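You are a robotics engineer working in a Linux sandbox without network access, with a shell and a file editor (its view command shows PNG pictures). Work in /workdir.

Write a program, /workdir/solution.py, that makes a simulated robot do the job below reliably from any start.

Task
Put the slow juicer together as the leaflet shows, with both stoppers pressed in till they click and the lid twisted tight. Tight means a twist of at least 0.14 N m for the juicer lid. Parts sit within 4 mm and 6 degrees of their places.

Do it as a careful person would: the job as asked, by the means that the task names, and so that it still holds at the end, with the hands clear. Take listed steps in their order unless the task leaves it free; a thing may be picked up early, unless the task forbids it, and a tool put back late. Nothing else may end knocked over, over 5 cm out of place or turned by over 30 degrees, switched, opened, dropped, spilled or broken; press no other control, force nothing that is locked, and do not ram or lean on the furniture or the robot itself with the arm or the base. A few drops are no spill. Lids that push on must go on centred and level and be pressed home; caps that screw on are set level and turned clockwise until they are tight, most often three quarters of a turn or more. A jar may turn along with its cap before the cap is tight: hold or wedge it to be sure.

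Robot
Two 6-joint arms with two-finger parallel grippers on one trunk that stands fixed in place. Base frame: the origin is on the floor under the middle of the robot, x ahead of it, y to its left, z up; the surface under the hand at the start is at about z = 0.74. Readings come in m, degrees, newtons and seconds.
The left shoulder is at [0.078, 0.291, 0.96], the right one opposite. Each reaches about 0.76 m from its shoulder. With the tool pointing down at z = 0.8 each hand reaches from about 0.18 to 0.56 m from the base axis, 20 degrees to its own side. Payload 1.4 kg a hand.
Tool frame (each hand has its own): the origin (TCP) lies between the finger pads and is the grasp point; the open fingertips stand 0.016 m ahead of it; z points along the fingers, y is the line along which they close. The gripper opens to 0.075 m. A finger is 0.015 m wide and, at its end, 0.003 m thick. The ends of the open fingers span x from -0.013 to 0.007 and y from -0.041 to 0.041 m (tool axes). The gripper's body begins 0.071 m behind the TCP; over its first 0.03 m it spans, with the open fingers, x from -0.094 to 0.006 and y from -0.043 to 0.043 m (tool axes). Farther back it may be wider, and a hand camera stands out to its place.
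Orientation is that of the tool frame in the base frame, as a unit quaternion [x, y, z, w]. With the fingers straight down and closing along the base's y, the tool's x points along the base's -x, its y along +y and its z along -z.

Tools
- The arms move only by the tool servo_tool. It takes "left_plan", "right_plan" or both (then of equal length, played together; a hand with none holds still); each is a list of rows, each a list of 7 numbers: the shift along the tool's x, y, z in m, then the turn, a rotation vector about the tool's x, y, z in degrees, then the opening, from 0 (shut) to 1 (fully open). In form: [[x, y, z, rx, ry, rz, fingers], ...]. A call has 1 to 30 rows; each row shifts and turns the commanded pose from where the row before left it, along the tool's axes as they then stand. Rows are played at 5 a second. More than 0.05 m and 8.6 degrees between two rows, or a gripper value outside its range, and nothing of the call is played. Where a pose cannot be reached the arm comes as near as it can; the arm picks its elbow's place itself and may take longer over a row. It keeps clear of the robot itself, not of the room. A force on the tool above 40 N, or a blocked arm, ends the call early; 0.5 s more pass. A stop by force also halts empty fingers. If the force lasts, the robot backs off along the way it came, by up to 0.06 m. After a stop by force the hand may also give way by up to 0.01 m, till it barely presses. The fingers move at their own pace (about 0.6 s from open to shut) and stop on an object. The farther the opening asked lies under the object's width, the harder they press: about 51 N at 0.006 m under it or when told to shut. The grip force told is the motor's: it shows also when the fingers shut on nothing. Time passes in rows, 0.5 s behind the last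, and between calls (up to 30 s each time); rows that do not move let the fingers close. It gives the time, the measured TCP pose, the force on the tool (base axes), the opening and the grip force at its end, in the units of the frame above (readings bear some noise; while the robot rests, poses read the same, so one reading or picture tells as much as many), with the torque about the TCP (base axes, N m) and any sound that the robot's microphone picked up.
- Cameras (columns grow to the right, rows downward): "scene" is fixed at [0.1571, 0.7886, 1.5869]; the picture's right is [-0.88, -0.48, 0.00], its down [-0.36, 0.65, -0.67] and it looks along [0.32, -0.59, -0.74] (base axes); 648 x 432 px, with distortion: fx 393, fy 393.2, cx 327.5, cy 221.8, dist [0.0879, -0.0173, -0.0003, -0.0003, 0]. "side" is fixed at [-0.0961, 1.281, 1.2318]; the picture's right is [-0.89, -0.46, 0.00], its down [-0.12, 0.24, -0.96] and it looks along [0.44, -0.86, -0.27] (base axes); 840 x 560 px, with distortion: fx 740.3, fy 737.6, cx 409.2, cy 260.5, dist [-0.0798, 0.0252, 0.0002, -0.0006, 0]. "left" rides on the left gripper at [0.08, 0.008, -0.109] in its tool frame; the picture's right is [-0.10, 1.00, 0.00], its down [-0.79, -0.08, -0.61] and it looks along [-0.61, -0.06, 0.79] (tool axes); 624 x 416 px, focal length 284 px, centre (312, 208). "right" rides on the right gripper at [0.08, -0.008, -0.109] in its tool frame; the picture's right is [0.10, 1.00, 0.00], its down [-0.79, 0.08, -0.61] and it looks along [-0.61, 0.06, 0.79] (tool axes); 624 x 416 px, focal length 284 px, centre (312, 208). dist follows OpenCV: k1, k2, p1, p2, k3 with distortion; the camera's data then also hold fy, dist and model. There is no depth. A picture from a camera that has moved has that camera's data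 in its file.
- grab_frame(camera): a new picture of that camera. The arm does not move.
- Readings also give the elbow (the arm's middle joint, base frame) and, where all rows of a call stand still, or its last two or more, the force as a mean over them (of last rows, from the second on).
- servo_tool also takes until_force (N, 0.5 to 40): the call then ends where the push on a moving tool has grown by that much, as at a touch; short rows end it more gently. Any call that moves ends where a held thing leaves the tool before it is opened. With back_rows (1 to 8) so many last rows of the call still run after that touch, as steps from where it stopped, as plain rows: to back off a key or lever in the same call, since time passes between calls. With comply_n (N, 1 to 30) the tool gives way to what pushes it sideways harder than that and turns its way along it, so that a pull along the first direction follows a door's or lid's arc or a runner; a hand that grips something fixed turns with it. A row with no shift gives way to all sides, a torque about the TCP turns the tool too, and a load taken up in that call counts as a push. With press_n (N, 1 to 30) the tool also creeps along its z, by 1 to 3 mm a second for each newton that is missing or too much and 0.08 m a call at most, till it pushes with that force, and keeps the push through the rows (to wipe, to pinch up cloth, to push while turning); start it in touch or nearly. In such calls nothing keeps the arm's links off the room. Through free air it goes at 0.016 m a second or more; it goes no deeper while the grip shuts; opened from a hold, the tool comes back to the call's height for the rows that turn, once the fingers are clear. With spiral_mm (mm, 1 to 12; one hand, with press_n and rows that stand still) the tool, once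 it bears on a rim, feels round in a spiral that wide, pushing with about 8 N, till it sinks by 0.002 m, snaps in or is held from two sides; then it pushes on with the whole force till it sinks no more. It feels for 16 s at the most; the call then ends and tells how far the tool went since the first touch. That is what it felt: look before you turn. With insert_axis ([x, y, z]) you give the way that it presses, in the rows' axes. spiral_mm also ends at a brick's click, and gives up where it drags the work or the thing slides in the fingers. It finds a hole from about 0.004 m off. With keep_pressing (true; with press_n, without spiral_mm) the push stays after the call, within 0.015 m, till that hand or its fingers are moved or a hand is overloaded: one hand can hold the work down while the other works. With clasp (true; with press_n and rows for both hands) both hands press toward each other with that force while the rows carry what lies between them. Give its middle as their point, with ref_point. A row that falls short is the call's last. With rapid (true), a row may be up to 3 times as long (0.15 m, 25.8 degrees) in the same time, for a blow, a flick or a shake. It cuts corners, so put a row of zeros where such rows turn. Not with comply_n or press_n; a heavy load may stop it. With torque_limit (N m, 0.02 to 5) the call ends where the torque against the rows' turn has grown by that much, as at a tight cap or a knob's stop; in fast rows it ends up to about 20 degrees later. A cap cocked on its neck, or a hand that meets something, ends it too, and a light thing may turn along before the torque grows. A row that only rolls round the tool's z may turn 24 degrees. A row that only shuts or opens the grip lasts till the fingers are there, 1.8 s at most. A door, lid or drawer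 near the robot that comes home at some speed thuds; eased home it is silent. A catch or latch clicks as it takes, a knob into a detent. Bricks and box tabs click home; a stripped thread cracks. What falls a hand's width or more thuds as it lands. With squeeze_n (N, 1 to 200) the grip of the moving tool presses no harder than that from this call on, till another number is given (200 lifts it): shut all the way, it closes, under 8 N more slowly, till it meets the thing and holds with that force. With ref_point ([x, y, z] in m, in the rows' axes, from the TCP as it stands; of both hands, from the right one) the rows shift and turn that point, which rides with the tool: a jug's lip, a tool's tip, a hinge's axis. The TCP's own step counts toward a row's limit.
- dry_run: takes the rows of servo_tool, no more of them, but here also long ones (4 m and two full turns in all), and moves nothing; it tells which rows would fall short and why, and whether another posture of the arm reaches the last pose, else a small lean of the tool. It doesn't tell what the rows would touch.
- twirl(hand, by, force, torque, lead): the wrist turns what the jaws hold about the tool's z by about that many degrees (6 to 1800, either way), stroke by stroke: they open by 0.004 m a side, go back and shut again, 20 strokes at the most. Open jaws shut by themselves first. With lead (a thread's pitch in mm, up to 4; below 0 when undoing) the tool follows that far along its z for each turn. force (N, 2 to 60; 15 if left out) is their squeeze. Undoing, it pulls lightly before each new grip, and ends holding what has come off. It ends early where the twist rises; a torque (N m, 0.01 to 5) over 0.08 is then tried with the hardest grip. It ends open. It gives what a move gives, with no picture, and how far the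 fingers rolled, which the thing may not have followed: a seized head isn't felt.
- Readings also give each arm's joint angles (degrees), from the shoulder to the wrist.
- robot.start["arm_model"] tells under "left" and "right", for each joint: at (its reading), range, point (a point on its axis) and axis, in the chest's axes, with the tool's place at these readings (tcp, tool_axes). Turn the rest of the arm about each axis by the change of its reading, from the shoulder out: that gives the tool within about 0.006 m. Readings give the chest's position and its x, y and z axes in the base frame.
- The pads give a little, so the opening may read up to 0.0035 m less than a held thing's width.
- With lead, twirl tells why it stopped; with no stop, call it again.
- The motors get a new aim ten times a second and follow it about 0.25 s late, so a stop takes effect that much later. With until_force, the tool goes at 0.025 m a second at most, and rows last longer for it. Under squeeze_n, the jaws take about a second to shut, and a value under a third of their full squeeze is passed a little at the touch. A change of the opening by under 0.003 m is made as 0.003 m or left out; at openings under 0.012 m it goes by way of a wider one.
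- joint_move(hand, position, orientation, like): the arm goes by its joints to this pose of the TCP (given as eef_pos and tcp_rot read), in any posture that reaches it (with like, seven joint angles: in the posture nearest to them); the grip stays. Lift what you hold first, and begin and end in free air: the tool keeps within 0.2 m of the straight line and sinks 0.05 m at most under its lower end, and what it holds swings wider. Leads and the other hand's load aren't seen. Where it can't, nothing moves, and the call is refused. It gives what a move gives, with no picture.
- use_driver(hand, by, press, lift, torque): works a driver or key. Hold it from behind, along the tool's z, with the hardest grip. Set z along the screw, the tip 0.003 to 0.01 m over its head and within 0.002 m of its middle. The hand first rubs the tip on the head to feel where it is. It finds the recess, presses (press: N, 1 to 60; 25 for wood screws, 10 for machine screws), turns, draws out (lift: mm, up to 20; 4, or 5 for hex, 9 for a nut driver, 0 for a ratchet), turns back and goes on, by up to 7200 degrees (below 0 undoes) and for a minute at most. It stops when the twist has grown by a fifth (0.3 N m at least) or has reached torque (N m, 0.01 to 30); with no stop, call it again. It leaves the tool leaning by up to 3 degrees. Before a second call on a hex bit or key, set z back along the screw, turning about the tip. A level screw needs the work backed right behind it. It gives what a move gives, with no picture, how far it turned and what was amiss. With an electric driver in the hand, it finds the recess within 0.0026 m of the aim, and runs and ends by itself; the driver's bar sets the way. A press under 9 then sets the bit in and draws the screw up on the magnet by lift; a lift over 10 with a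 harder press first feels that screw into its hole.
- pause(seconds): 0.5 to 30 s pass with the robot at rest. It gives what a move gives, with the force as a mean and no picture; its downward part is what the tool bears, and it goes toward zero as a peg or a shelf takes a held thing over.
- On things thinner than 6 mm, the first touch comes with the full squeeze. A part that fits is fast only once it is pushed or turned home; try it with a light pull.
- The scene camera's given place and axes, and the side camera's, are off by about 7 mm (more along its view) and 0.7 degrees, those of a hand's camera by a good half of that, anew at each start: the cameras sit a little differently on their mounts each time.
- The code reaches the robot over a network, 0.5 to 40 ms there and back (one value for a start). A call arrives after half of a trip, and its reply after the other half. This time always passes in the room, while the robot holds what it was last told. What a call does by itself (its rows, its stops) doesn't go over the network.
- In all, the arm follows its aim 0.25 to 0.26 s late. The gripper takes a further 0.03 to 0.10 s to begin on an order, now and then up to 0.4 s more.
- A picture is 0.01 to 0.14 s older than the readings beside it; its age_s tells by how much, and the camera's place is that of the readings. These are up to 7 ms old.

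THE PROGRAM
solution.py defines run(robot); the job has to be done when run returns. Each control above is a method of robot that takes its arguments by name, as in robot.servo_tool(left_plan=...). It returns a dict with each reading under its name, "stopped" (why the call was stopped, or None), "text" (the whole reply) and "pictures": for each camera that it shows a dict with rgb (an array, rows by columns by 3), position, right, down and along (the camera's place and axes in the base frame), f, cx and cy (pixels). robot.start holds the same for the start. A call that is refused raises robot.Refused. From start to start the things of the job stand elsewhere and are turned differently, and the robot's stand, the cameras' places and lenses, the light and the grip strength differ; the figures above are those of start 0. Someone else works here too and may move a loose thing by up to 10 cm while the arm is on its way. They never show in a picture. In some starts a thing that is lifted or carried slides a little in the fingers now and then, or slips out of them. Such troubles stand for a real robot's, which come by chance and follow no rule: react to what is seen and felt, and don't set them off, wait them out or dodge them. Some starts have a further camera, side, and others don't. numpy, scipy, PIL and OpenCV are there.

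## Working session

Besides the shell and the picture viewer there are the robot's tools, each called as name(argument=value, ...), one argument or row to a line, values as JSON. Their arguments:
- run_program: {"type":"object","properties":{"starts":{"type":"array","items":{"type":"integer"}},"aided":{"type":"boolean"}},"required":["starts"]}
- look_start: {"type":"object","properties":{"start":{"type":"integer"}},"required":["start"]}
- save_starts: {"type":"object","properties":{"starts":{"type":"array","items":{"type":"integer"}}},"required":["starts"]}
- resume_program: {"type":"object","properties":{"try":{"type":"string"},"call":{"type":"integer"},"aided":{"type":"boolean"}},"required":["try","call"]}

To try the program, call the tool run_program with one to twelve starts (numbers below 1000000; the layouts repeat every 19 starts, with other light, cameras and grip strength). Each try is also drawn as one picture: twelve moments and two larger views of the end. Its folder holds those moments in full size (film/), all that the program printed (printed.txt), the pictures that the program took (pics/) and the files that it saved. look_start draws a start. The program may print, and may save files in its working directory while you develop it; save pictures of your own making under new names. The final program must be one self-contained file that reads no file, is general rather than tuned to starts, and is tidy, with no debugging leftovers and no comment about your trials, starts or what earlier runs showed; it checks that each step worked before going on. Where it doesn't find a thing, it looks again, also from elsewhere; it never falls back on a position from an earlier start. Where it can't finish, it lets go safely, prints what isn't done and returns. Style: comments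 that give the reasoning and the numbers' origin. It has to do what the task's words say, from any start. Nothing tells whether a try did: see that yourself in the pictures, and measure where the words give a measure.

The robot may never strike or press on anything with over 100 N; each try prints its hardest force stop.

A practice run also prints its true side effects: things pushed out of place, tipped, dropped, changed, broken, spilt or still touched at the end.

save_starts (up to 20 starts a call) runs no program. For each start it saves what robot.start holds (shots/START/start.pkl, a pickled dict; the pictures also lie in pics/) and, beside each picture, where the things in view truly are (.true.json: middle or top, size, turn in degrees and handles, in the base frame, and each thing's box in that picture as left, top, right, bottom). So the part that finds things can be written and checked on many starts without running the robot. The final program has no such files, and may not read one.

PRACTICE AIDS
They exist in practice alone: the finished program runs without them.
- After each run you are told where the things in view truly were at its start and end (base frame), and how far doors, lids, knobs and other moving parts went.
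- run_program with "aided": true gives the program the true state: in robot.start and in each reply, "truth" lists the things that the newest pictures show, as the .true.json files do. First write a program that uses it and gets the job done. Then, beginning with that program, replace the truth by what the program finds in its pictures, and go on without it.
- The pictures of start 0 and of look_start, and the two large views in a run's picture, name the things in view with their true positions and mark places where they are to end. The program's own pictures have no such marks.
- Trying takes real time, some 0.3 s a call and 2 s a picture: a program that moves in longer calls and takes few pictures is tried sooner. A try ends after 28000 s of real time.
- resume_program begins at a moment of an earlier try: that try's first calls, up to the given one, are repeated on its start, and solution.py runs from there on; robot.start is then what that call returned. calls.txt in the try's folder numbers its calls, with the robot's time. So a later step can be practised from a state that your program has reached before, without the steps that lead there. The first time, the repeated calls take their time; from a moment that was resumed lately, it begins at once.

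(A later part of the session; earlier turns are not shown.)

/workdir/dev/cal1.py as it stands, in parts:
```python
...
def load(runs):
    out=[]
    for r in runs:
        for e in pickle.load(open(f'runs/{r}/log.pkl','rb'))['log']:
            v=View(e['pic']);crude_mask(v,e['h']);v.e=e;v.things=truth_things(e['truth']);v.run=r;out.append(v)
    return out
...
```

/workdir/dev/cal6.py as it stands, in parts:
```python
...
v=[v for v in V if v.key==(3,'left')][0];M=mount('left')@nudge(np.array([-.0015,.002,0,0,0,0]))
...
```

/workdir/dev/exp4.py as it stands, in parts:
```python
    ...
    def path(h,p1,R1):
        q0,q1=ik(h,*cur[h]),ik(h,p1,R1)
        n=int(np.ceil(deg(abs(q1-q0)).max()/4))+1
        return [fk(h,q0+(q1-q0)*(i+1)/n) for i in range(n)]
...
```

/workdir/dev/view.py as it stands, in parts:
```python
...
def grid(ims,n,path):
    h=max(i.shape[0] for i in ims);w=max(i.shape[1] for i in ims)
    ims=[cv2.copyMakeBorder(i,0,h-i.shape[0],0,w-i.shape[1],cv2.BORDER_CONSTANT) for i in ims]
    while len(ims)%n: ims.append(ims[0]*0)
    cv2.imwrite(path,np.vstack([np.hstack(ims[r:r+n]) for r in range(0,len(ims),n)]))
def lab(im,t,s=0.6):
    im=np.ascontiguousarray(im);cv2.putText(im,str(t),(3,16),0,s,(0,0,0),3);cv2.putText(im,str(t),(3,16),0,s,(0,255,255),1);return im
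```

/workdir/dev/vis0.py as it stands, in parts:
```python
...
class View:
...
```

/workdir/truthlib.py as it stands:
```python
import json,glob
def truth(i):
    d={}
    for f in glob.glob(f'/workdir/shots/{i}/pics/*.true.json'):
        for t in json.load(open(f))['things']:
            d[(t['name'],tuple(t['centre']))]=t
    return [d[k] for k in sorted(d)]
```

View /workdir/runs/007_start5/film.png

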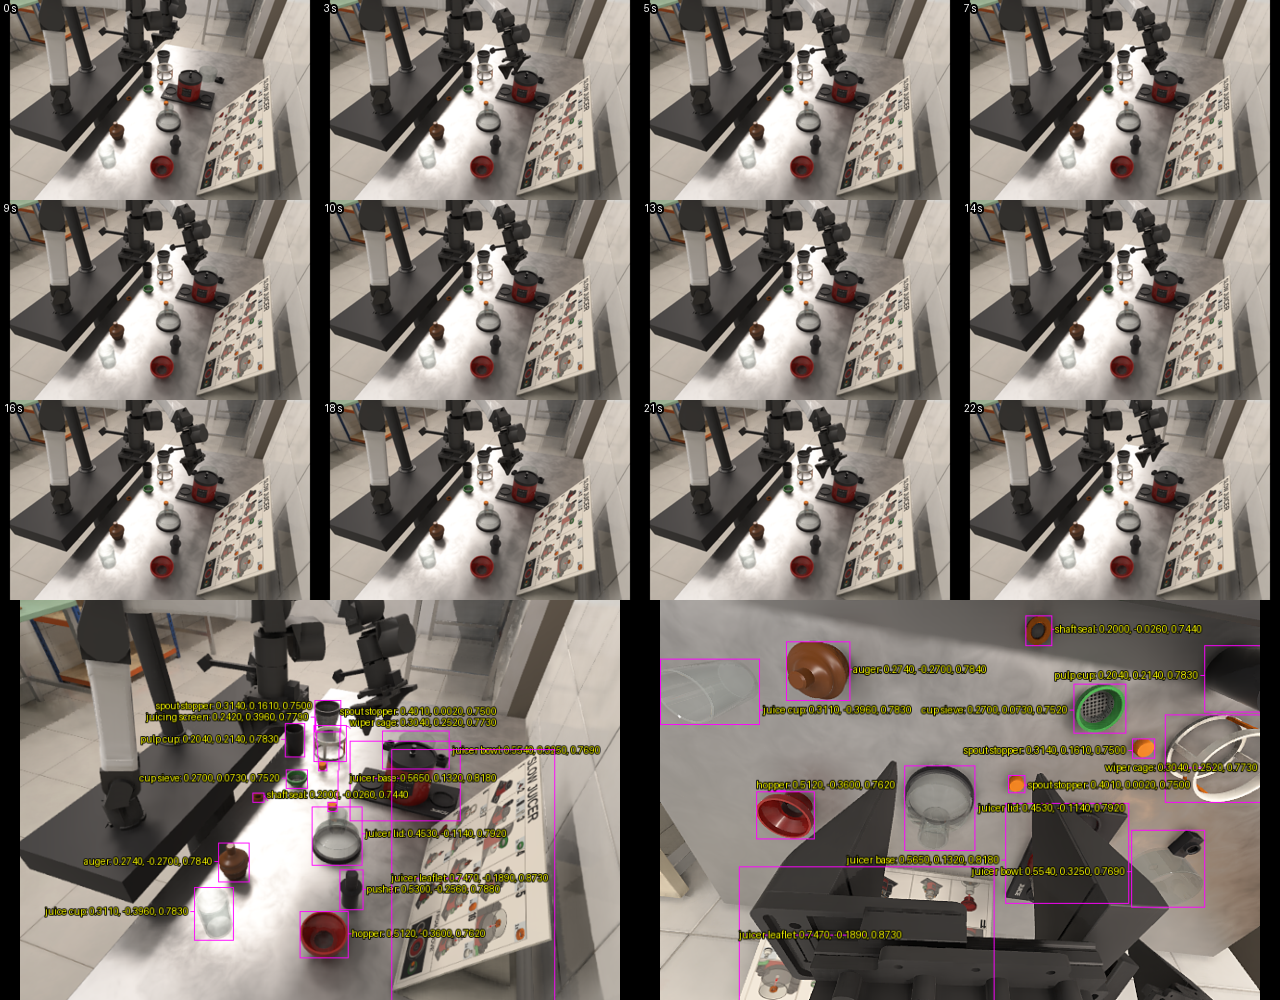

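```bash
cd /workdir/dev; cat kin.py; cat exp5.py; cat vis0.py
```

```text
import numpy as np
from scipy.spatial.transform import Rotation as Rot
DOWN=np.diag([-1.,1,-1])
def rotv(v): return Rot.from_rotvec(v).as_matrix()
def rx(a): return rotv([a,0,0])
def ry(a): return rotv([0,a,0])
def rz(a): return rotv([0,0,a])
rad=np.radians; deg=np.degrees
SIDE={'left':1,'right':-1}
def q6(r,h):
    q=np.array(r[h+'_joint angles'],float); return rad(np.delete(q,2))
def fk(h,q):
    s=SIDE[h]
    R=rz(-s*q[0]); p=np.array([0.06,0.3*s,0.96])+R@[0.02,0,0]
    R=R@ry(q[1]); p=p+R@[0,0,0.264]
    R=R@ry(q[2]); p=p+R@[-0.06,0,0.245]
    R=R@ry(q[3]); p=p+R@[0,0,0.074]
    R=R@rx(-s*(q[4]-np.pi/2))@rz(-s*q[5])
    return p+R@[0.0437,0,0.1664],R
QLO=rad([-148,-88,2,-88,2,-118]);QHI=rad([173,118,175,88,178,118])
L1,L2,BEND=0.264,np.hypot(0.06,0.245),np.arctan2(0.06,0.245)
def ik(h,p,R):
    s=SIDE[h]
    w=p-R@[0.0437,0,0.1664]-[0.06,0.3*s,0.96]
    a=np.arctan2(w[1],w[0]); M=rz(-a)@R
    phi=np.arctan2(M[0,2],M[2,2])%(2*np.pi); beta=-np.arcsin(M[1,2]); gam=np.arctan2(M[1,0],M[1,1])
    r=np.hypot(w[0],w[1])-0.02-0.074*np.sin(phi); z=w[2]-0.074*np.cos(phi)
    c=(r*r+z*z-L1**2-L2**2)/(2*L1*L2)
    if abs(c)>1: return None
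    e=np.arccos(c)
    q2=np.arctan2(r,z)-np.arctan2(L2*np.sin(e),L1+L2*c)
    return np.array([-s*a,q2,e+BEND,phi-q2-e-BEND,np.pi/2-s*beta,-s*gam])
def pose(r,h): return np.array(r[h+'_eef_pos']),Rot.from_quat(r[h+'_tcp_rot']).as_matrix()
def tool(yaw,tilt): return rz(yaw)@ry(-tilt)@DOWN
def rows(p0,R0,p1,R1,g,step=0.04,ang=8):
    rv=Rot.from_matrix(R0.T@R1).as_rotvec()
    n=int(max(1,np.ceil(np.linalg.norm(p1-p0)/step),np.ceil(np.degrees(np.linalg.norm(rv))/ang)))
    out=[];R=R0
    for i in range(n):
        out.append(list(R.T@(p1-p0)/n)+list(np.degrees(rv)/n)+[g]); R=R@Rot.from_rotvec(rv/n).as_matrix()
    return [[float(x) for x in r] for r in out]
def run(robot):
    np.set_printoptions(precision=1,suppress=True,linewidth=200)
    h='left'
    p,R=pose(robot.start,h)
    def go(p1,R1,tag='',g=1.0,extra=0,step=0.04,**k):
        nonlocal p,R
        pl=rows(p,R,p1,R1,g,step)+[[0,0,0,0,0,0,g]]*extra
        r=robot.servo_tool(left_plan=pl,**k); p,R=p1,R1
        pm,Rm=pose(r,h)
        b=[t for t in robot.grab_frame(camera='scene')['truth'] if t['name']=='juicer base'][0]
        print(tag,'dp',(pm-p)*1000,'F',np.array(r[h+'_wrist_force']),r[h+'_finger_gap'],r['stopped'],b['centre'],b['yaw'],b['tilt'],[(k,v) for k,v in r.items() if 'sound' in k or 'hear' in k])
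        return r
    b=np.array([t for t in robot.start['truth'] if t['name']=='juicer base'][0]['centre'])
    R1=tool(np.arctan2(b[1]-0.3,b[0]-0.06),rad(25))
    go(np.array([b[0],b[1],0.95]),R1,'above')
    go(np.array([b[0],b[1],0.889]),R1,'at')
    go(p,R,'grip',0,4)
    for i in range(4): go(p+[0,0,0.005],R,'up',0,2)
    for i in range(4): go(p-[0,0,0.005],R,'down',0,2)
    for i in range(4): go(p-[0.005,0,0],R,'pull',0,2)
    go(p,R,'open',1,4)
    go(p+[0,0,0.06],R,'up')
import cv2, numpy as np
from kin import *
# colours (r,g,b) relative to a table of 0.5
PAINT=dict(table=(.5,.5,.5),black=(.2,.2,.2),red=(.58,.14,.14),orange=(.85,.5,.14),green=(.22,.55,.24),
           white=(.82,.82,.79),brown=(.42,.25,.14),mesh=(.42,.43,.45),steel=(.4,.4,.4),clear=(.5,.53,.52))
PAINT_ID={k:i for i,k in enumerate(PAINT)}
OPP=np.array([[1/3,1/3,1/3],[.7,-.7,0],[.35,.35,-.7]])
PAINT_YUV=np.array(list(PAINT.values()))@OPP.T
CLEAR=PAINT_ID['clear']
def unit(v): return v/np.linalg.norm(v,axis=-1,keepdims=True)
def hom(R=np.eye(3),p=(0,0,0)):
    T=np.eye(4);T[:3,:3]=R;T[:3,3]=p;return T
def inv(T): return hom(T[:3,:3].T,-T[:3,:3].T@T[:3,3])
def apply(T,P): return np.asarray(P)@T[:3,:3].T+T[:3,3]
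def nudge(d): return hom(rotv(d[3:]),d[:3])
def twist(T): return np.r_[T[:3,3],Rot.from_matrix(T[:3,:3]).as_rotvec()]

class Shape:
    def __init__(s):
        s.cones=np.zeros((0,8));s.boxes=np.zeros((0,7));s.cuts=np.zeros((0,6))
    def lathe(s,paint,prof,at=0,sharp=True):
        p=np.reshape(prof,(-1,2))/1000
        for a,b in zip(p,p[1:]): s.cones=np.vstack([s.cones,[at/1000,0,*a,*b,PAINT_ID[paint],sharp]])
        return s
    def box(s,paint,x,y,z):
        s.boxes=np.vstack([s.boxes,[*np.sort(np.c_[x,y,z],0).ravel()/1000,PAINT_ID[paint]]]);return s
    def cut(s,x,y,z):
        s.cuts=np.vstack([s.cuts,np.sort(np.c_[x,y,z],0).ravel()/1000]);return s
    def is_cut(s,P):
        out=np.zeros(P.shape[:-1],bool)
        for c in s.cuts: out|=np.all((P>c[:3])&(P<c[3:]),-1)
        return out
    def bound(s):
        c=s.cones;b=s.boxes
        h=max(c[:,[3,5]].max(),b[:,5].max(initial=0))
        r=max((abs(c[:,0])+c[:,[2,4]].max(1)).max(),np.linalg.norm(np.maximum(-b[:,:2],b[:,3:5]),axis=1).max(initial=0))
        return np.array([0,0,h/2]),np.hypot(r,h/2)
    def cast(s,o,D):
        """depth, paint, normal, face id of first opaque hit"""
        n=len(D);best=np.full(n,np.inf);paint=np.zeros(n,int);N=np.zeros((n,3));face=np.full(n,-1)
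        def take(t,k,pt,normal):
            i=np.nonzero(t<best)[0]
            if len(s.cuts) and len(i): i=i[~s.is_cut(o+D[i]*t[i,None])]
            if len(i):
                best[i]=t[i];paint[i]=pt;face[i]=k[i] if np.ndim(k) else k;N[i]=normal(i)
        with np.errstate(all='ignore'):
            for k,(cx,cy,r0,z0,r1,z1,pt,_) in enumerate(s.cones):
                if pt==CLEAR: continue
                ox,oy=o[0]-cx,o[1]-cy
                if abs(z1-z0)<1e-6:
                    t=(z0-o[2])/D[:,2];r=np.hypot(ox+t*D[:,0],oy+t*D[:,1])
                    take(np.where((t>0)&((r-r0)*(r-r1)<=0),t,np.inf),k,pt,lambda i:[0,0,1]);continue
                sl=(r1-r0)/(z1-z0);ro=r0+sl*(o[2]-z0);rd=sl*D[:,2]
                a=D[:,0]**2+D[:,1]**2-rd**2;b=ox*D[:,0]+oy*D[:,1]-ro*rd;root=np.sqrt(b*b-a*(ox*ox+oy*oy-ro*ro))
                for t in ((-b-root)/a,(-b+root)/a):
                    z=o[2]+t*D[:,2]
                    take(np.where((t>0)&((z-z0)*(z-z1)<=0),t,np.inf),k,pt,
                         lambda i:unit(np.c_[ox+t[i]*D[i,0],oy+t[i]*D[i,1],-sl*(ro+t[i]*rd[i])]))
            for k,b in enumerate(s.boxes):
                t0,t1=(b[:3]-o)/D,(b[3:6]-o)/D
                near=np.minimum(t0,t1);t=near.max(1);ax=near.argmax(1)
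                take(np.where((t>0)&(t<np.maximum(t0,t1).min(1)),t,np.inf),100+3*k+ax,b[6],lambda i:np.eye(3)[ax[i]])
        N*=-np.sign((N*D).sum(1))[:,None]
        return best,paint,N,face
    def outline(s,eye,step,spec=None):
        """candidate edge points; spec lets the same samples be rebuilt for another shape"""
        new=spec is None
        if new: spec=[]
        P,T,C=[],[],[];it=iter(spec)
        def count(L):
            if not new: return next(it)
            n=int(np.ceil(L/step));spec.append(n);return n
        def line(a,b,pt,ok=True):
            n=count(np.linalg.norm(b-a)*ok)
            if n: P.append(a+np.outer((np.arange(n)+.5)/n,b-a));T.append(np.tile(unit(b-a),(n,1)));C.append(np.full(n,pt))
        seen=set()
        for cx,cy,r0,z0,r1,z1,pt,sharp in s.cones:
            if not sharp: continue
            for r,z in ((r0,z0),(r1,z1)):
                key=(cx,round(r,7),round(z,7))
                n=count(2*np.pi*r*(key not in seen));seen.add(key)
                if n:
                    a=np.arange(n)*2*np.pi/n
                    P.append(np.c_[cx+r*np.cos(a),cy+r*np.sin(a),np.full(n,z)]);T.append(np.c_[-np.sin(a),np.cos(a),0*a]);C.append(np.full(n,pt))
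            if abs(z1-z0)>1e-6:
                c=(r0+(r1-r0)/(z1-z0)*(eye[2]-z0))/np.hypot(eye[0]-cx,eye[1]-cy)
                for sg in (-1,1):
                    a=np.arctan2(eye[1]-cy,eye[0]-cx)+sg*np.arccos(np.clip(c,-1,1));u=np.array([np.cos(a),np.sin(a),0])
                    line([cx,cy,z0]+r0*u,[cx,cy,z1]+r1*u,pt,abs(c)<.95)
        for b in s.boxes:
            for ax in range(3):
                for i in (0,3):
                    for j in (0,3):
                        p=b[:3].copy();p[(ax+1)%3]=b[(ax+1)%3+i];p[(ax+2)%3]=b[(ax+2)%3+j];q=p.copy();q[ax]=b[ax+3]
                        line(p,q,b[6])
        return np.vstack(P),np.vstack(T),np.concatenate(C).astype(int),spec

class View:
    def __init__(s,pic):
        rgb=pic['rgb'];s.f=pic['f'];s.c=np.array([pic['cx'],pic['cy']],float)
        if 'dist' in pic:
            K=np.array([[s.f,0,s.c[0]],[0,pic['fy'],s.c[1]],[0,0,1]]);K2=K.copy();K2[1,1]=s.f
            rgb=cv2.undistort(rgb,K,np.array(pic['dist']),None,K2)
        s.c=s.c-0.5
        s.rgb=rgb;s.T=hom(Rot.from_matrix(np.c_[pic['right'],pic['down'],pic['along']]).as_matrix(),pic['position'])
        x=rgb.astype(np.float32);sm=x[::4,::4].reshape(-1,3);y=sm.mean(1)
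        grey=np.median(sm[y>np.percentile(y,45)],0)
        s.yuv=cv2.transform(x*(0.55/grey).astype(np.float32),OPP)
        s.free=np.ones(rgb.shape[:2],bool)
    def px(s,P): return P[...,:2]/P[...,2:]*s.f+s.c
    def usable(s,uv):
        h,w=s.free.shape;i=np.round(uv).astype(int)
        ok=(i[:,0]>2)&(i[:,1]>2)&(i[:,0]<w-3)&(i[:,1]<h-3)
        ok[ok]=s.free[i[ok,1],i[ok,0]]
        return ok

def cast_all(scene,D):
    """scene: list of (shape, pose in camera)"""
    n=len(D);best=np.full(n,np.inf);paint=np.zeros(n,int);N=np.zeros((n,3));face=np.full(n,-1)
    for k,(sh,T) in enumerate(scene):
        c,r=sh.bound();c=apply(T,c)
        i=np.nonzero((c@c-(D@c)**2<r*r))[0]
        if not len(i): continue
        t,pt,nn,f=sh.cast(inv(T)[:3,3],D[i]@T[:3,:3])
        j=t<best[i];i=i[j];best[i]=t[j];paint[i]=pt[j];N[i]=nn[j];face[i]=f[j]+1000*k
    return best,paint,N,face

def edges(view,scene,k,spacing=4):
    sh,T=scene[k];eye=inv(T)[:3,3];c,r=sh.bound();dist=np.linalg.norm(eye-c)
    P,tan,own,spec=sh.outline(eye,spacing*dist/view.f)
    idx=np.arange(len(P))
    Q=apply(T,P);ok=(Q[:,2]>0.03)&~sh.is_cut(P)
    ok[ok]=view.usable(view.px(Q[ok]))
    idx=idx[ok];Q=Q[ok];tc=tan[ok]@T[:3,:3].T;own=own[ok]
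    d=np.linalg.norm(Q,axis=1);side=np.cross(Q/d[:,None],tc);fore=np.linalg.norm(side,axis=1);side/=np.maximum(fore,1e-9)[:,None]
    off=side*(0.8*d/view.f)[:,None]
    ta,pa,na,fa=cast_all(scene,unit(Q+off));tb,pb,nb,fb=cast_all(scene,unit(Q-off))
    near=np.minimum(ta,tb);clear=own==CLEAR
    mine=np.where(ta<tb,fa,fb)//1000==k
    far=np.maximum(ta,tb)
    ok=(far>d-0.003)&(fore>0.3)&np.where(clear,near>d-0.003,mine&(abs(near-d)<0.015)&((fa!=fb)|(far>near+0.004)))
    ok&=(near>d-0.005)|(abs(tan[idx,2])>0.1)
    shade=lambda p,n:PAINT_YUV[p]*np.where(p>0,0.8+0.3*n[:,2],1)[:,None]
    w=shade(pa,na)-shade(pb,nb)
    w[:,0]*=np.where(np.linalg.norm(w[:,1:],axis=1)>0.1,0.4,1)
    w[clear]=0
    ok&=clear|(np.linalg.norm(w,axis=1)>0.02)
    uv=view.px(Q);t2=view.px(Q+tc*1e-4)-uv;n2=unit(np.c_[-t2[:,1],t2[:,0]]+1e-12)
    n2*=np.sign(((view.px(Q+off)-uv)*n2).sum(1))[:,None]
    return dict(P=P[idx[ok]],uv=uv[ok],n=n2[ok],w=w[ok],idx=idx[ok],spec=spec,eye=eye,clear=clear[ok],same=(pa==pb)[ok])

def peaks(view,e,reach):
    """strength profile along each normal"""
    t=np.arange(-reach-1.5,reach+1.6,0.5);uv,n=e['uv'],e['n'];tg=np.c_[-n[:,1],n[:,0]]
    prof=0
    for a in (-1.3,0,1.3):
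        g=((uv+a*tg)[:,None]+n[:,None]*t[None,:,None]).astype(np.float32)
        prof=prof+cv2.remap(view.yuv,g[...,0],g[...,1],cv2.INTER_LINEAR,borderMode=cv2.BORDER_REPLICATE)/3
    d=prof[:,4:]-prof[:,:-4];d=(d[:,:-2]+2*d[:,1:-1]+d[:,2:])/4;t=t[3:-3]
    mag=np.linalg.norm(e['w'],axis=1)
    r=np.einsum('ntc,nc->nt',d,e['w']/np.maximum(mag,1e-9)[:,None])
    r[e['clear']]=np.linalg.norm(d[e['clear']],axis=2)
    need=np.where(e['clear'],0.02,np.clip(0.25*mag,0.02,0.08))
    a,b,c=r[:,:-2],r[:,1:-1],r[:,2:]
    top=(b>a)&(b>=c)&(b>0.3*need[:,None])
    pos=t[1:-1]+0.25*(a-c)/np.where(top,a-2*b+c,-1)
    x=(b/need[:,None])**2
    return pos,np.where(top,x/(1+x),0)
def match(pos,st,pred,sig):
    sc=st*np.exp(-0.5*((pos-pred[:,None])/sig)**2);j=sc.argmax(1);i=np.arange(len(j))
    return pos[i,j],sc[i,j]
def shift_search(view,e,reach):
    if not hasattr(view,'gx'):
        b=cv2.GaussianBlur(view.yuv,(0,0),1.3)
        view.gx=cv2.Sobel(b,-1,1,0,scale=1/8);view.gy=cv2.Sobel(b,-1,0,1,scale=1/8)
    m=reach+2;gx=cv2.copyMakeBorder(view.gx,m,m,m,m,0);gy=cv2.copyMakeBorder(view.gy,m,m,m,m,0)
    S=np.zeros((2*reach+1,2*reach+1),np.float32);cnt=0
    for (u,v),n,w,cl,sm in zip(np.round(e['uv']).astype(int)+m,e['n'],e['w'],e['clear'],e['same']):
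        if cl or sm: continue
        sl=np.s_[v-reach:v+reach+1,u-reach:u+reach+1];mag=np.linalg.norm(w)
        r=(gx[sl]*np.float32(n[0])+gy[sl]*np.float32(n[1]))@(w/mag).astype(np.float32)
        S+=np.clip(r/max(0.15*mag,0.01),-0.3,1);cnt+=1
    j=np.unravel_index(S.argmax(),S.shape)
    return np.array([j[1]-reach,j[0]-reach]),S[j]/max(cnt,1),cnt
```

```bash
cd /workdir/dev; cat shapes0.py; cat cal1.py; cat cal5.py; cat truthlib.py; cat view.py
```

```text
from vis0 import *
PAR=dict(
 cup=dict(rb=24.5,rt=28.2,ri=25.7),
 sieve=dict(rb=17.5,rm=21.5,zm=10,ro=28.8,zo=16,ri=25.5,rmi=20,zmi=11),
 seal=dict(ro=13.8,ri=7,h=8),
 stopper=dict(rs=7.5,zs=6,ro=12,zc=18.5,rt=10.5),
 cage=dict(ro=49.5,ri=45,zt=55,rbo=49.5,rbi=43,zb=6,w=3.5,wo=3.,pi=45.5,po=49,oi=45.5,oo=49),
 screen=dict(ro=43,ri=38.5,zr=65,rm=41,rb=29,zb=4,rb2=29.5,rh=16),
 auger=dict(rb=19,zb=5,rs=8,zs=68,zc=86,rt=6.5),
 hopper=dict(ro=42.5,ri=39,zr=35,rn=25,zn=17,rb=25,rh=19),
 pusher=dict(rb=16,zf=52,zg=56,rf=22,rh=11,zc=92,rt=8),
 lid=dict(ro=58.3,ri=55,zr=11,rw=53,zw=40,rc=21,zc=58,rci=18.5),
 bowl=dict(ro=54,ri=51,rb=53,x0=53,wp=18,wj=13,hp=22,hj=22,xs=82,rs=11,rsi=8,zs=29,rh=9,xe=100),
 base=dict(zt=6,rbot=64,yo=0,r=61,zr=112,zd=124,zm=131,ro=61,ri=56,rs=7,zs=138,rx=5.5,xc=97,rco=30,rci=27,zc=12,wp=21,wj=16,lx=135,ly=70))
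def build(name,p):
    from types import SimpleNamespace
    p=SimpleNamespace(**p);s=Shape()
    if name in('cup','glass'):
        c='black' if name=='cup' else 'clear'
        s.lathe(c,[p.rb,0,p.rt,85,p.ri,85])
        if name=='cup': s.lathe(c,[p.ri,85,p.rb-2.5,3,0,3],sharp=False)
    if name=='sieve':
        s.lathe('mesh',[p.rb,0,p.rm,p.zm]).lathe('green',[p.rm,p.zm,p.ro,p.zo,p.ro,25,p.ri,25,p.rmi,p.zmi]).lathe('mesh',[p.rmi,p.zmi,p.rb-1,1,0,1],sharp=False)
    if name=='seal': s.lathe('orange',[p.ro,0,p.ro,p.h,p.ri,p.h,p.ri,0])
    if name=='stopper': s.lathe('orange',[p.rs,0,p.rs,p.zs,p.ro,p.zs,p.ro,p.zc,p.rt,20,0,20])
    if name=='cage':
        s.lathe('white',[p.ro,p.zt,p.ro,66,p.ri,66,p.ri,p.zt,p.ro,p.zt]).lathe('white',[p.rbo,0,p.rbo,p.zb,p.rbi,p.zb,p.rbi,0])
        for g in(1,-1):
            s.box('white',(g*p.pi,g*p.po),(-p.w,p.w),(p.zb,p.zt)).box('orange',(-p.wo,p.wo),(g*p.oi,g*p.oo),(p.zb,p.zt))
    if name=='screen':
        s.lathe('black',[p.rb2,0,p.rb,p.zb]).lathe('mesh',[p.rb,p.zb,p.rm,p.zr]).lathe('black',[p.rm,p.zr,p.ro,p.zr,p.ro,78,p.ri,78]).lathe('black',[p.ri,78,p.ri,p.zr,p.rb-2,p.zb,p.rh,p.zb],sharp=False)
    if name=='auger':
        s.lathe('brown',[p.rb,0,p.rb,p.zb]).lathe('brown',[p.rb,p.zb,29,45,27,54,p.rs,p.zs],sharp=False).lathe('brown',[p.rs,p.zs,p.rs,p.zc,p.rt,88,0,88])
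    if name=='hopper':
        s.lathe('red',[p.rb,0,p.rn,p.zn,p.ro,p.zr,p.ro,44,p.ri,44]).lathe('red',[p.ri,44,p.rh,p.zn,p.rh,0],sharp=False)
    if name=='pusher':
        s.lathe('black',[p.rb,0,p.rb,p.zf,p.rf,p.zf,p.rf,p.zg,p.rh,p.zg,p.rh,p.zc,p.rt,96,0,96])
    if name=='lid':
        s.lathe('black',[p.ro,0,p.ro,p.zr,p.ri,p.zr,p.ri,0]).lathe('clear',[p.rw,p.zr,p.rw,p.zw,p.rc,p.zc,p.rc,105,p.rci,105])
    if name=='bowl':
        s.lathe('clear',[p.rb,0,p.ro,58,p.ri,58])
        for g,w,h in((-1,p.wp,p.hp),(1,p.wj,p.hj)):
            s.box('black',(g*p.x0,g*p.xe),(-w,w),(0,h)).lathe('black',[p.rs,h,p.rs,p.zs,p.rsi,p.zs,p.rsi,h],at=g*p.xs)
    if name=='base':
        s.box('black',(-p.lx,p.lx),(-p.ly+p.yo,p.ly+p.yo),(0,p.zt)).lathe('red',[p.rbot,p.zt,p.r,p.zr]).lathe('black',[p.r,p.zr,p.ro,p.zm,p.ri,p.zm,p.ri,p.zd,p.rs,p.zd])
        s.lathe('steel',[p.rs,p.zd,p.rs,p.zs,p.rx,p.zs,p.rx,157,0,157])
        for g,w in((-1,p.wp),(1,p.wj)):
            s.lathe('black',[p.rco,p.zt,p.rco,p.zc,p.rci,p.zc,p.rci,p.zt],at=g*p.xc).cut((g*40,g*70),(-w,w),(p.zd+.3,140))
    return s
KIND={'juicer base':'base','juice cup':'glass','pulp cup':'cup','cup sieve':'sieve','juicer bowl':'bowl','shaft seal':'seal','wiper cage':'cage','juicing screen':'screen','auger':'auger','hopper':'hopper','pusher':'pusher','spout stopper':'stopper','juicer lid':'lid'}
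def par_of(kind,par): return par['cup' if kind=='glass' else kind]
def truth_things(truth):
    return [(KIND[t['name']],hom(rz(rad(t['yaw'])),[t['centre'][0],t['centre'][1],t['foot_top_z'][0]])) for t in truth if t['name'] in KIND]
def crude_mask(view,h):
    pts=np.array([(228,160),(260,160),(262,335),(315,335),(315,295),(392,288),(378,150),(408,150),(570,300),(570,416),(60,416),(95,300)]) if h=='left' else \
        np.array([(218,155),(252,155),(232,285),(300,290),(305,335),(380,335),(385,168),(420,168),(570,350),(570,416),(40,416),(45,320)])
    m=np.ones(view.free.shape,np.uint8);cv2.fillPoly(m,[pts],0);view.free=m>0
def draw(view,es,z=2):
    im=cv2.resize(view.rgb[:,:,::-1],None,fx=z,fy=z,interpolation=cv2.INTER_CUBIC)
    for e in es:
        for uv,cl,sm in zip(e['uv'],e['clear'],e['same']):
            cv2.circle(im,tuple(np.round(((uv+.5)*z-.5)*4).astype(int)),3,(255,255,0) if cl else (255,0,255) if sm else (0,255,255),-1,cv2.LINE_AA,2)
    return im
import sys;sys.path.insert(0,'dev')
from shapes0 import *
from view import *
import pickle,time,os
from scipy.optimize import least_squares
def scene_of(T,things,SH): return [(SH[k],inv(T)@W) for k,W in things]
def coarse(view,things,SH):
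    sc=scene_of(view.T,things,SH);obs=[]
    for k in range(len(sc)):
        e=edges(view,sc,k,5)
        if len(e['P'])<10: continue
        sh,s,cnt=shift_search(view,e,45)
        if cnt>12 and s>0.3:
            P=apply(things[k][1],e['P'].mean(0));obs.append((P,view.px(apply(inv(view.T),P))+sh,s*min(1,cnt/60)))
    if len(obs)<1: return None
    def res(d):
        Ti=inv(view.T@nudge(d))
        return np.r_[np.concatenate([(view.px(apply(Ti,P))-uv)*w/2 for P,uv,w in obs]),d[:3]/0.015,d[3:]/0.07]
    d=least_squares(res,np.zeros(6),loss='soft_l1',x_scale=0.01).x
    d=least_squares(res,d,loss='cauchy',f_scale=1.5,x_scale=0.01).x
    return view.T@nudge(d)
def fine(view,T,things,SH,sigs=(5,3,2,1.5,1)):
    for sig in sigs:
        sc=scene_of(T,things,SH);E=[]
        for k in range(len(sc)):
            e=edges(view,sc,k)
            if len(e['P'])<8: continue
            e['k']=k;e['pos'],e['st']=peaks(view,e,int(2*sig)+1);E.append(e)
        if not E: return T,E,np.zeros((6,6))
        Q=np.vstack([apply(sc[e['k']][1],e['P']) for e in E]);n=np.vstack([e['n'] for e in E])
        pos=np.vstack([e['pos'] for e in E]);st=np.vstack([e['st']*np.where(e['clear']|e['same'],0.3,1)[:,None] for e in E])
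        g=np.c_[n*view.f/Q[:,2:],-(n*Q[:,:2]).sum(1)*view.f/Q[:,2]**2]
        J=-np.c_[g,np.cross(Q,g)];d=np.zeros(6)
        for it in range(4):
            m,w=match(pos,st,J@d,sig);H=J.T@(J*w[:,None])
            d=np.linalg.solve(H+np.diag([1/.003**2]*3+[1/.01**2]*3),J.T@(w*m))
        T=T@nudge(d)
        for e in E:
            uv=view.px(apply(inv(T)@things[e['k']][1],e['P']));e['m'],e['wt']=match(e['pos'],e['st'],((uv-e['uv'])*e['n']).sum(1),sig)
            e['tgt']=e['uv']+e['n']*e['m'][:,None];e['uv']=uv
    return T,E,H
def load(runs):
    out=[]
    for r in runs:
        for e in pickle.load(open(f'runs/{r}/log.pkl','rb'))['log']:
            v=View(e['pic']);crude_mask(v,e['h']);v.e=e;v.things=truth_things(e['truth']);v.run=r;out.append(v)
    return out
def shapes(par): return {k:build(k,par_of(k,par)) for k in KIND.values()}
if __name__=='__main__':
    V=load(['004_start0','004_start3']);SH=shapes(PAR);Ts=[];ims=[]
    t0=time.time()
    for i,v in enumerate(V):
        T=coarse(v,v.things,SH)
        if T is None: T=v.T
        T,E,H=fine(v,T,v.things,SH);Ts.append(T)
        d=T@inv(v.T)
        print(i,v.e['h'][0],np.round((T[:3,3]-v.T[:3,3])*1000),np.round(deg(twist(d)[3:]),1),round(np.concatenate([e['wt'][~e['same']&~e['clear']] for e in E]).mean(),2),end=' | ' if i%2==0 else '\n')
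        if i in(9,14,15,41,48,65): ims.append(draw(v,E,1.5)[:400][::-1,::-1])
    print(time.time()-t0)
    pickle.dump(Ts,open('tmp/Ts.pkl','wb'));grid(ims,2,'tmp/a.png')
import sys;sys.path.insert(0,'dev')
from vis0 import *
import pickle
np.set_printoptions(precision=1,suppress=True,linewidth=300)
D=pickle.load(open('tmp/kin.pkl','rb'))
def frames(h,q):
    s=SIDE[h];A=[];P=[];M=[]
    p=np.array([0.06,0.3*s,0.96]);A.append([0,0,-s]);P.append(p)
    R=rz(-s*q[0]); p=p+R@[0.02,0,0];A.append(R[:,1]);P.append(p)
    R=R@ry(q[1]);M.append(p+R@[0,0,0.13]); p=p+R@[0,0,0.264];A.append(R[:,1]);P.append(p)
    R=R@ry(q[2]);M.append(p+R@[-0.05,0,0.12]); p=p+R@[-0.06,0,0.245];A.append(R[:,1]);P.append(p)
    R=R@ry(q[3]);M.append(p+R@[0,0,0.06]); p=p+R@[0,0,0.074];A.append(-s*R[:,0]);P.append(p)
    R=R@rx(-s*(q[4]-np.pi/2));A.append(-s*R[:,2]);P.append(p);R=R@rz(-s*q[5]);M.append(p+R@[0.01,0,0.07])
    return np.array(A,float),np.array(P),np.array(M)
def gravity(h,q):
    A,P,M=frames(h,q);m=[1.4,0.98,0.47,1.0];first=[0,0,1,2,3,3]
    return np.array([sum(np.cross(M[k]-P[j],[0,0,-9.81*m[k]])@A[j] for k in range(first[j],4)) for j in range(6)])
def jac(h,d):
    A,P,_=frames(h,d['q']);T=d['Tr'];R=T[:3,:3]
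    return np.vstack([(np.cross(A,T[:3,3]-P)@R).T,(A@R).T])
def model(h,d,prev,opts):
    J=jac(h,d);cols=[J];pri=[rad(3)]*6
    cols.append(np.eye(6));pri+=[0.003]*3+[rad(0.4)]*3
    g=gravity(h,d['q'])
    if 'flex' in opts: cols.append((J*g)[:,1:]);pri+=[rad(.5),rad(.5),rad(2),rad(2),rad(2)]
    if 'back' in opts: cols.append(J*np.sign(d['q']-prev['q']));pri+=[rad(0.5)]*6
    if 'gs' in opts: cols.append((J*np.tanh(g/0.1))[:,1:]);pri+=[rad(0.5)]*5
    if 'lin' in opts: cols.append(J*(d['q']-rad([0,30,90,50,90,0])));pri+=[0.02]*6
    if 'sin' in opts:
        cols+= [J*np.sin(d['q']),J*np.cos(d['q'])];pri+=[rad(0.7)]*12
    if 'base' in opts:
        T=d['Tr'];R=T[:3,:3];o=T[:3,3]-[0.06,0.3*SIDE[h],0.96]
        cols.append(np.block([[R.T,(np.cross(np.eye(3),o)@R).T],[np.zeros((3,3)),R.T]]));pri+=[0.01]*3+[rad(.3)]*3
    return np.hstack(cols),np.array(pri)
if __name__=='__main__':
  for opts in eval(sys.argv[1]):
    print('==',opts);allr=[]
    for (r,h),L in D.items():
        rows_=[]
        for i,d in enumerate(L):
            C=np.linalg.inv(d['H']/4+np.eye(6))
            if d['ql']<0.42 or np.sqrt(np.diag(C)[3:]).max()>rad(0.4) or i==0 or r<'006': continue
            A,pri=model(h,d,L[i-1],opts);W=np.linalg.inv(C+np.diag([0.0005**2]*3+[rad(.2)**2]*3))
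            rows_.append((A,twist(inv(d['Tr'])@d['Tt']),W,d))
        if len(rows_)<8: continue
        N=sum(A.T@W@A for A,y,W,d in rows_)+np.diag(1/pri**2);b=sum(A.T@W@y for A,y,W,d in rows_);x=np.linalg.solve(N,b)
        res=[]
        for A,y,W,d in rows_:
            e=y-A@np.linalg.solve(N-A.T@W@A,b-A.T@W@y)
            X=inv(d['tcp'])@d['Tr'];e=twist(X@nudge(e)@inv(X));res.append(e*np.r_[[1000]*3,[57.3]*3])
        allr+=res
        if len(sys.argv)>2: print(r[-6:],h[0],len(res),'dq',deg(x[:6]),'m',x[6:9]*1000,deg(x[9:12]),'fl',np.round(deg(x[12:17])*10).astype(int),'bk',np.round(deg(x[17:23])*100).astype(int),'b',x[-6:-3]*1000,deg(x[-3:]),'LOO',np.sqrt((np.array(res)**2).mean(0)))
    with np.printoptions(precision=2): print('LOO rms at tcp',np.sqrt((np.array(allr)**2).mean(0)))
import cv2,numpy as np
def grid(ims,n,path):
    h=max(i.shape[0] for i in ims);w=max(i.shape[1] for i in ims)
    ims=[cv2.copyMakeBorder(i,0,h-i.shape[0],0,w-i.shape[1],cv2.BORDER_CONSTANT) for i in ims]
    while len(ims)%n: ims.append(ims[0]*0)
    cv2.imwrite(path,np.vstack([np.hstack(ims[r:r+n]) for r in range(0,len(ims),n)]))
def lab(im,t,s=0.6):
    im=np.ascontiguousarray(im);cv2.putText(im,str(t),(3,16),0,s,(0,0,0),3);cv2.putText(im,str(t),(3,16),0,s,(0,255,255),1);return imcat: truthlib.py: No such file or directory
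```

```bash
cd /workdir; cat truthlib.py; cat > tmp/lay.py <<'E'
import sys;sys.path.insert(0,'.');sys.path.insert(0,'dev')
from truthlib import truth
import numpy as np
for i in range(19):
    T=truth(i)
    T=T if isinstance(T,list) else list(T.values())
    s=''
    for t in T:
        if t['name']=='juicer base':
            b=np.array(t['centre'][:2]);y=np.radians(t['yaw']);u=np.array([np.cos(y),np.sin(y)])
    d=lambda p:'%.2f/%.2f'%(np.hypot(p[0]-.06,p[1]-.3),np.hypot(p[0]-.06,p[1]+.3))
    g=lambda n:[t['centre'][:2] for t in T if t['name']==n]
    print(i,'base',b.round(2),int(np.degrees(y)),d(b),'pulp',d(b-.0986*u),'juice',d(b+.0986*u),'|',' '.join(n.split()[-1][:4]+' '+d(p) for n in('pulp cup','juice cup','juicer bowl','juicer lid','hopper','pusher') for p in g(n)))
E
python3 tmp/lay.py
```

```text
import json,glob
def truth(i):
    d={}
    for f in glob.glob(f'/workdir/shots/{i}/pics/*.true.json'):
        for t in json.load(open(f))['things']:
            d[(t['name'],tuple(t['centre']))]=t
    return [d[k] for k in sorted(d)]
0 base [0.59 0.14] -80 0.55/0.69 pulp 0.52/0.75 juice 0.60/0.65 | cup 0.30/0.73 cup 0.75/0.34 bowl 0.60/0.95 lid 0.73/0.58 hopp 0.79/0.47 push 0.62/0.46
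1 base [0.55 0.1 ] 5 0.53/0.63 pulp 0.44/0.55 juice 0.62/0.72 | cup 0.33/0.62 cup 0.69/0.36 bowl 0.54/0.85 lid 0.67/0.61 hopp 0.83/0.57 push 0.56/0.40
2 base [ 0.43 -0.01] 178 0.48/0.47 pulp 0.56/0.55 juice 0.41/0.40 | cup 0.29/0.41 cup 0.68/0.28 bowl 0.52/0.70 lid 0.71/0.40 hopp 0.87/0.40 push 0.94/0.51
3 base [0.59 0.05] 81 0.59/0.64 pulp 0.62/0.58 juice 0.57/0.71 | cup 0.32/0.77 cup 0.84/0.49 bowl 0.58/0.90 lid 0.82/0.60 hopp 0.95/0.63 push 0.68/0.43
4 base [0.5 0. ] -98 0.53/0.53 pulp 0.49/0.60 juice 0.58/0.47 | cup 0.32/0.48 cup 0.51/0.25 bowl 0.49/0.79 lid 0.71/0.45 hopp 0.72/0.23 push 0.39/0.36
5 base [0.49 0.11] 1 0.47/0.59 pulp 0.38/0.53 juice 0.56/0.67 | cup 0.17/0.53 cup 0.74/0.27 bowl 0.49/0.80 lid 0.57/0.43 hopp 0.80/0.46 push 0.73/0.47
6 base [0.58 0.03] -91 0.58/0.61 pulp 0.54/0.67 juice 0.63/0.57 | cup 0.35/0.51 cup 0.92/0.45 bowl 0.59/0.88 lid 0.70/0.52 hopp 0.99/0.63 push 0.70/0.29
7 base [0.56 0.08] -99 0.54/0.62 pulp 0.53/0.70 juice 0.58/0.55 | cup 0.33/0.59 cup 0.75/0.33 bowl 0.55/0.90 lid 0.73/0.55 hopp 0.86/0.54 push 0.68/0.39
8 base [0.46 0.02] -65 0.49/0.51 pulp 0.40/0.54 juice 0.57/0.49 | cup 0.29/0.44 cup 0.86/0.35 bowl 0.53/0.82 lid 0.65/0.36 hopp 0.85/0.48 push 0.56/0.20
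9 base [ 0.57 -0.01] -90 0.60/0.59 pulp 0.55/0.64 juice 0.65/0.54 | cup 0.75/0.75 cup 0.86/0.51 bowl 0.68/0.93 lid 0.82/0.60 hopp 0.64/0.36 push 0.77/0.33
10 base [0.55 0.17] 5 0.51/0.68 pulp 0.41/0.60 juice 0.60/0.76 | cup 0.26/0.60 cup 0.61/0.36 bowl 0.48/0.84 lid 0.65/0.50 hopp 0.78/0.49 push 0.46/0.41
11 base [0.5  0.04] -89 0.51/0.56 pulp 0.47/0.62 juice 0.57/0.50 | cup 0.39/0.47 cup 0.75/0.31 bowl 0.52/0.81 lid 0.70/0.49 hopp 0.86/0.51 push 0.41/0.33
12 base [0.57 0.14] -90 0.53/0.67 pulp 0.51/0.74 juice 0.57/0.61 | cup 0.67/0.78 cup 0.62/0.39 bowl 0.58/0.94 lid 0.70/0.61 hopp 0.88/0.60 push 0.62/0.31
13 base [ 0.57 -0.01] -90 0.60/0.59 pulp 0.55/0.64 juice 0.65/0.54 | cup 0.35/0.51 cup 0.84/0.43 bowl 0.75/0.91 lid 0.73/0.47 hopp 0.93/0.59 push 0.79/0.35
14 base [0.47 0.06] -86 0.48/0.55 pulp 0.43/0.61 juice 0.54/0.49 | cup 0.23/0.49 cup 0.67/0.29 bowl 0.64/0.82 lid 0.71/0.52 hopp 0.83/0.50 push 0.54/0.27
15 base [0.62 0.04] 1 0.62/0.66 pulp 0.53/0.57 juice 0.71/0.74 | cup 0.57/0.28 cup 0.82/0.52 bowl 0.65/0.88 lid 0.60/0.45 hopp 0.89/0.46 push 0.80/0.44
16 base [0.58 0.21] 116 0.53/0.73 pulp 0.59/0.71 juice 0.48/0.77 | cup 0.30/0.60 cup 0.67/0.21 bowl 0.59/0.95 lid 0.61/0.48 hopp 0.73/0.39 push 0.37/0.35
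17 base [ 0.47 -0.05] -91 0.54/0.48 pulp 0.49/0.54 juice 0.61/0.44 | cup 0.35/0.38 cup 0.77/0.34 bowl 0.61/0.80 lid 0.82/0.51 hopp 1.01/0.61 push 0.90/0.46
18 base [0.51 0.09] -84 0.50/0.60 pulp 0.46/0.66 juice 0.56/0.55 | cup 0.25/0.51 cup 0.71/0.21 bowl 0.44/0.79 lid 0.68/0.42 hopp 0.83/0.43 push 0.55/0.32
```

View /workdir/start0/pics/000_side.png

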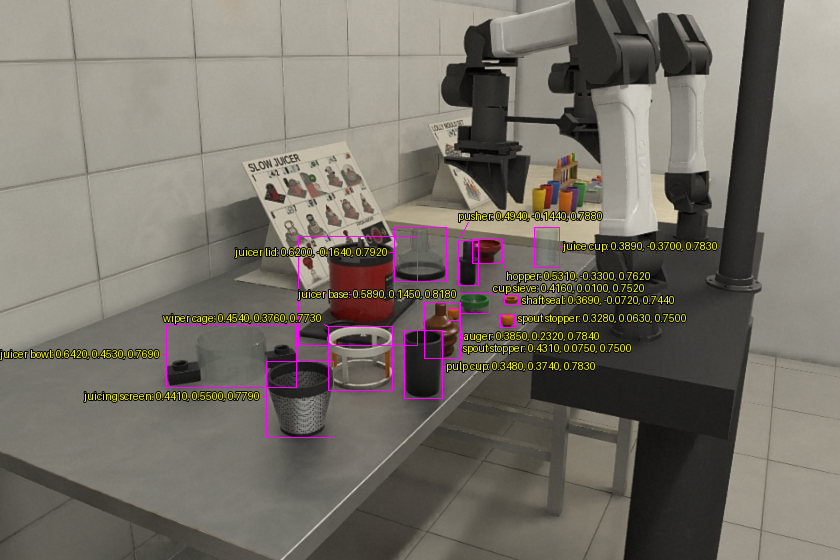

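```bash
cd /workdir; cat dev/exp4.py; cat dev/cal6.py | head -40; cat > tmp/plat.py <<'E'
import sys;sys.path.insert(0,'.');sys.path.insert(0,'dev')
from vis0 import *;from view import *
import pickle
ims=[]
for i,c in((0,'side'),(0,'scene'),(5,'scene'),(3,'scene')):
    s=pickle.load(open(f'shots/{i}/start.pkl','rb'));v=View(s['pictures'][c])
    im=cv2.resize(v.rgb[:,:,::-1],None,fx=840/v.rgb.shape[1],fy=840/v.rgb.shape[1]);im=(255*(im/255)**0.6).astype(np.uint8);ims.append(lab(im,f'{i}{c}'))
grid(ims,2,'tmp/a.png')
E
python3 tmp/plat.py
```

```text
import pickle
def feasible(h,p,R,m=4):
    q=ik(h,p,R)
    return q is not None and np.all(q>QLO+rad(m)) and np.all(q<QHI-rad(m)) and q[2]>rad(28)
def run(robot):
    rng=np.random.default_rng(int(robot.start['left_eef_pos'][0]*1e4))
    cur={h:pose(robot.start,h) for h in SIDE}
    log=[]
    tr=[t for t in robot.start['truth'] if t['name']!='juicer leaflet']
    base=np.array([t for t in tr if t['name']=='juicer base'][0]['centre'])
    def clear(h,p,R):
        for P in (p,p+R@[0.08,0,-0.109],p+R@[0,0.06,-0.06],p+R@[0,-0.06,-0.06]):
            if P[2]<(0.935 if np.linalg.norm((P-base)[:2])<0.12 else 0.885) or P[0]<0.16 or P[0]>0.63: return False
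        return p[1]*SIDE[h]>-0.08
    def path(h,p1,R1):
        q0,q1=ik(h,*cur[h]),ik(h,p1,R1)
        n=int(np.ceil(deg(abs(q1-q0)).max()/4))+1
        return [fk(h,q0+(q1-q0)*(i+1)/n) for i in range(n)]
    def go(h,p1,R1,g=1.0):
        pl=[];p,R=cur[h]
        for a,b in path(h,p1,R1):
            pl+=rows(p,R,a,b,g);p,R=a,b
        for i in range(0,len(pl),30):
            r=robot.servo_tool(**{h+'_plan':pl[i:i+30]})
        if r['stopped'] or 'out of reach' in r['text']: print('STOP',r['stopped'],[k for k in r if 'reach' in k])
        cur[h]=(p1,R1)
        pm,Rm=pose(r,h)
        if np.linalg.norm(pm-p1)>0.006: cur[h]=(pm,Rm);print('off',np.linalg.norm(pm-p1))
        return r
    for h in SIDE:
        go(h,np.array([0.28,0.5*SIDE[h],1.03]),tool(0.7*SIDE[h],0))
    for h in SIDE:
        s=SIDE[h]
        want=[t for t in tr if t['centre'][1]*s>-0.05 and t['name']!='juicer base']*2+[t for t in tr if t['name']=='juicer base']*6+[t for t in tr if t['name'] in ('juicer bowl','juicer lid') and t['centre'][1]*s>0]*3
        for k in rng.permutation(len(want)):
            t=want[k]
            for tries in range(400):
                c=np.array(t['centre'])
                if t['name']=='juicer base': c+=rz(rad(t['yaw']))@[rng.choice([-0.09,0,0.09]),0,rng.uniform(-0.05,0.05)]
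                az=np.arctan2(c[1]-0.3*s,c[0]-0.06)+rad(rng.uniform(-50,50));tilt=rng.uniform(-10,55)
                R=tool(az,rad(tilt))
                el=rad(rng.uniform(62,75)-tilt); v=rz(az)@[np.cos(el),0,-np.sin(el)]
                cam=c-v*rng.uniform(0.15,0.2+tries/2000); p=cam-R@[0.08,0.007*s,-0.109]
                if clear(h,p,R) and feasible(h,p,R) and all(clear(h,*x) for x in path(h,p,R)): break
            else: continue
            r=go(h,p,R)
            g=robot.grab_frame(camera=h)
            log.append(dict(name=t['name'],h=h,r={k:v for k,v in r.items() if k not in('text','truth')},pic=g['pictures'][h],truth=g['truth'],cmd=cur[h]))
        pc,Rc=cur[h]
        go(h,np.array([0.28,0.5*s,1.03]),tool(0.7*s,0))
    pickle.dump(dict(log=log,start=robot.start),open('log.pkl','wb'))
    print(len(log))
import sys;sys.path.insert(0,'dev')
from vis0 import *
from view import *
import pickle
from scipy.optimize import least_squares
np.set_printoptions(precision=1,suppress=True,linewidth=200)
def mount(h):
    s=SIDE[h];x=unit(np.array([-0.097*s,0.995,0]));z=unit(np.array([-0.608,-0.0592*s,0.7915]));x=unit(x-z*(x@z))
    return hom(np.c_[x,np.cross(z,x),z],[0.08,0.0075*s,-0.109])
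V=[]
for i in range(19):
    s=pickle.load(open(f'shots/{i}/start.pkl','rb'))
    for h in SIDE: v=View(s['pictures'][h]);v.h=h;v.gap=s[h+'_finger_gap'];v.key=(i,h);V.append(v)
for i in (3,4,9,11):
    for e in pickle.load(open(f'runs/005_start{i}/log.pkl','rb'))['log']:
        if e['name']=='gap': v=View(e['pic']);v.h=e['h'];v.gap=e['r'][v.h+'_finger_gap'];v.key=(i,v.h);V.append(v)
v=[v for v in V if v.key==(3,'left')][0];M=mount('left')@nudge(np.array([-.0015,.002,0,0,0,0]))
def bp(u,ax,val):
    d=M[:3,:3]@np.r_[(np.array(u)-v.c)/v.f,1];return M[:3,3]+d*(val-M[ax,3])/d[ax]
inner=[bp(u,1,-0.0375)*[1,-1,1]-[0,.0375,0] for u in [(243,177),(248,193),(249,260),(249,340)]]
outer=[bp(u,0,x)*[1,-1,1]-[0,.0375,0] for u,x in [((239,177),.002),((226,197),.003),((215,212),.004),((170,255),.005),((130,295),.006),((120,314),.006)]]
X=np.array(inner+outer);print(X*1000)
SEG=[(1,0),(2,1),(3,2),(0,4),(4,5),(5,6),(6,7),(7,8),(8,9)]
def samples(X,gap):
    P=[];T=[];W=[];S=[]
    for g in(1,-1):
        for a,b in SEG:
            if (gap<0.02 and b<4) or (g==1 and (a==3 or b==9)): continue
            n=2 if (a,b)==(0,4) else 5 if a in(0,1,4,5,8) else 10
            for t in (np.arange(n)+.5)/n:
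                w=np.zeros(len(X));w[a]=1-t;w[b]=t;W.append(w);S.append(g);T.append((X[b]-X[a])*[1,g,1]*g)
    W=np.array(W);S=np.array(S);m=np.c_[S*0+1,S,S*0+1]
    return (W@X+[0,gap/2,0])*m,np.array(T),W,m
keys=sorted({v.key for v in V});dm={k:np.zeros(6) for k in keys};X0=X.copy()
def geom(v):
    P,T,W,m=samples(X,v.gap);Ti=inv(mount(v.h)@nudge(dm[v.key]));Q=apply(Ti,P);uv=v.px(Q);t=unit(v.px(apply(Ti,P+1e-3*T))-uv)
    n=np.c_[-t[:,1],t[:,0]]
    e=dict(uv=uv,n=n,w=np.tile([-.3,0,0],(len(uv),1)),clear=np.zeros(len(uv),bool),same=np.zeros(len(uv),bool))
    return e,Q,W,m,Ti
def jq(v,e,Q):
```

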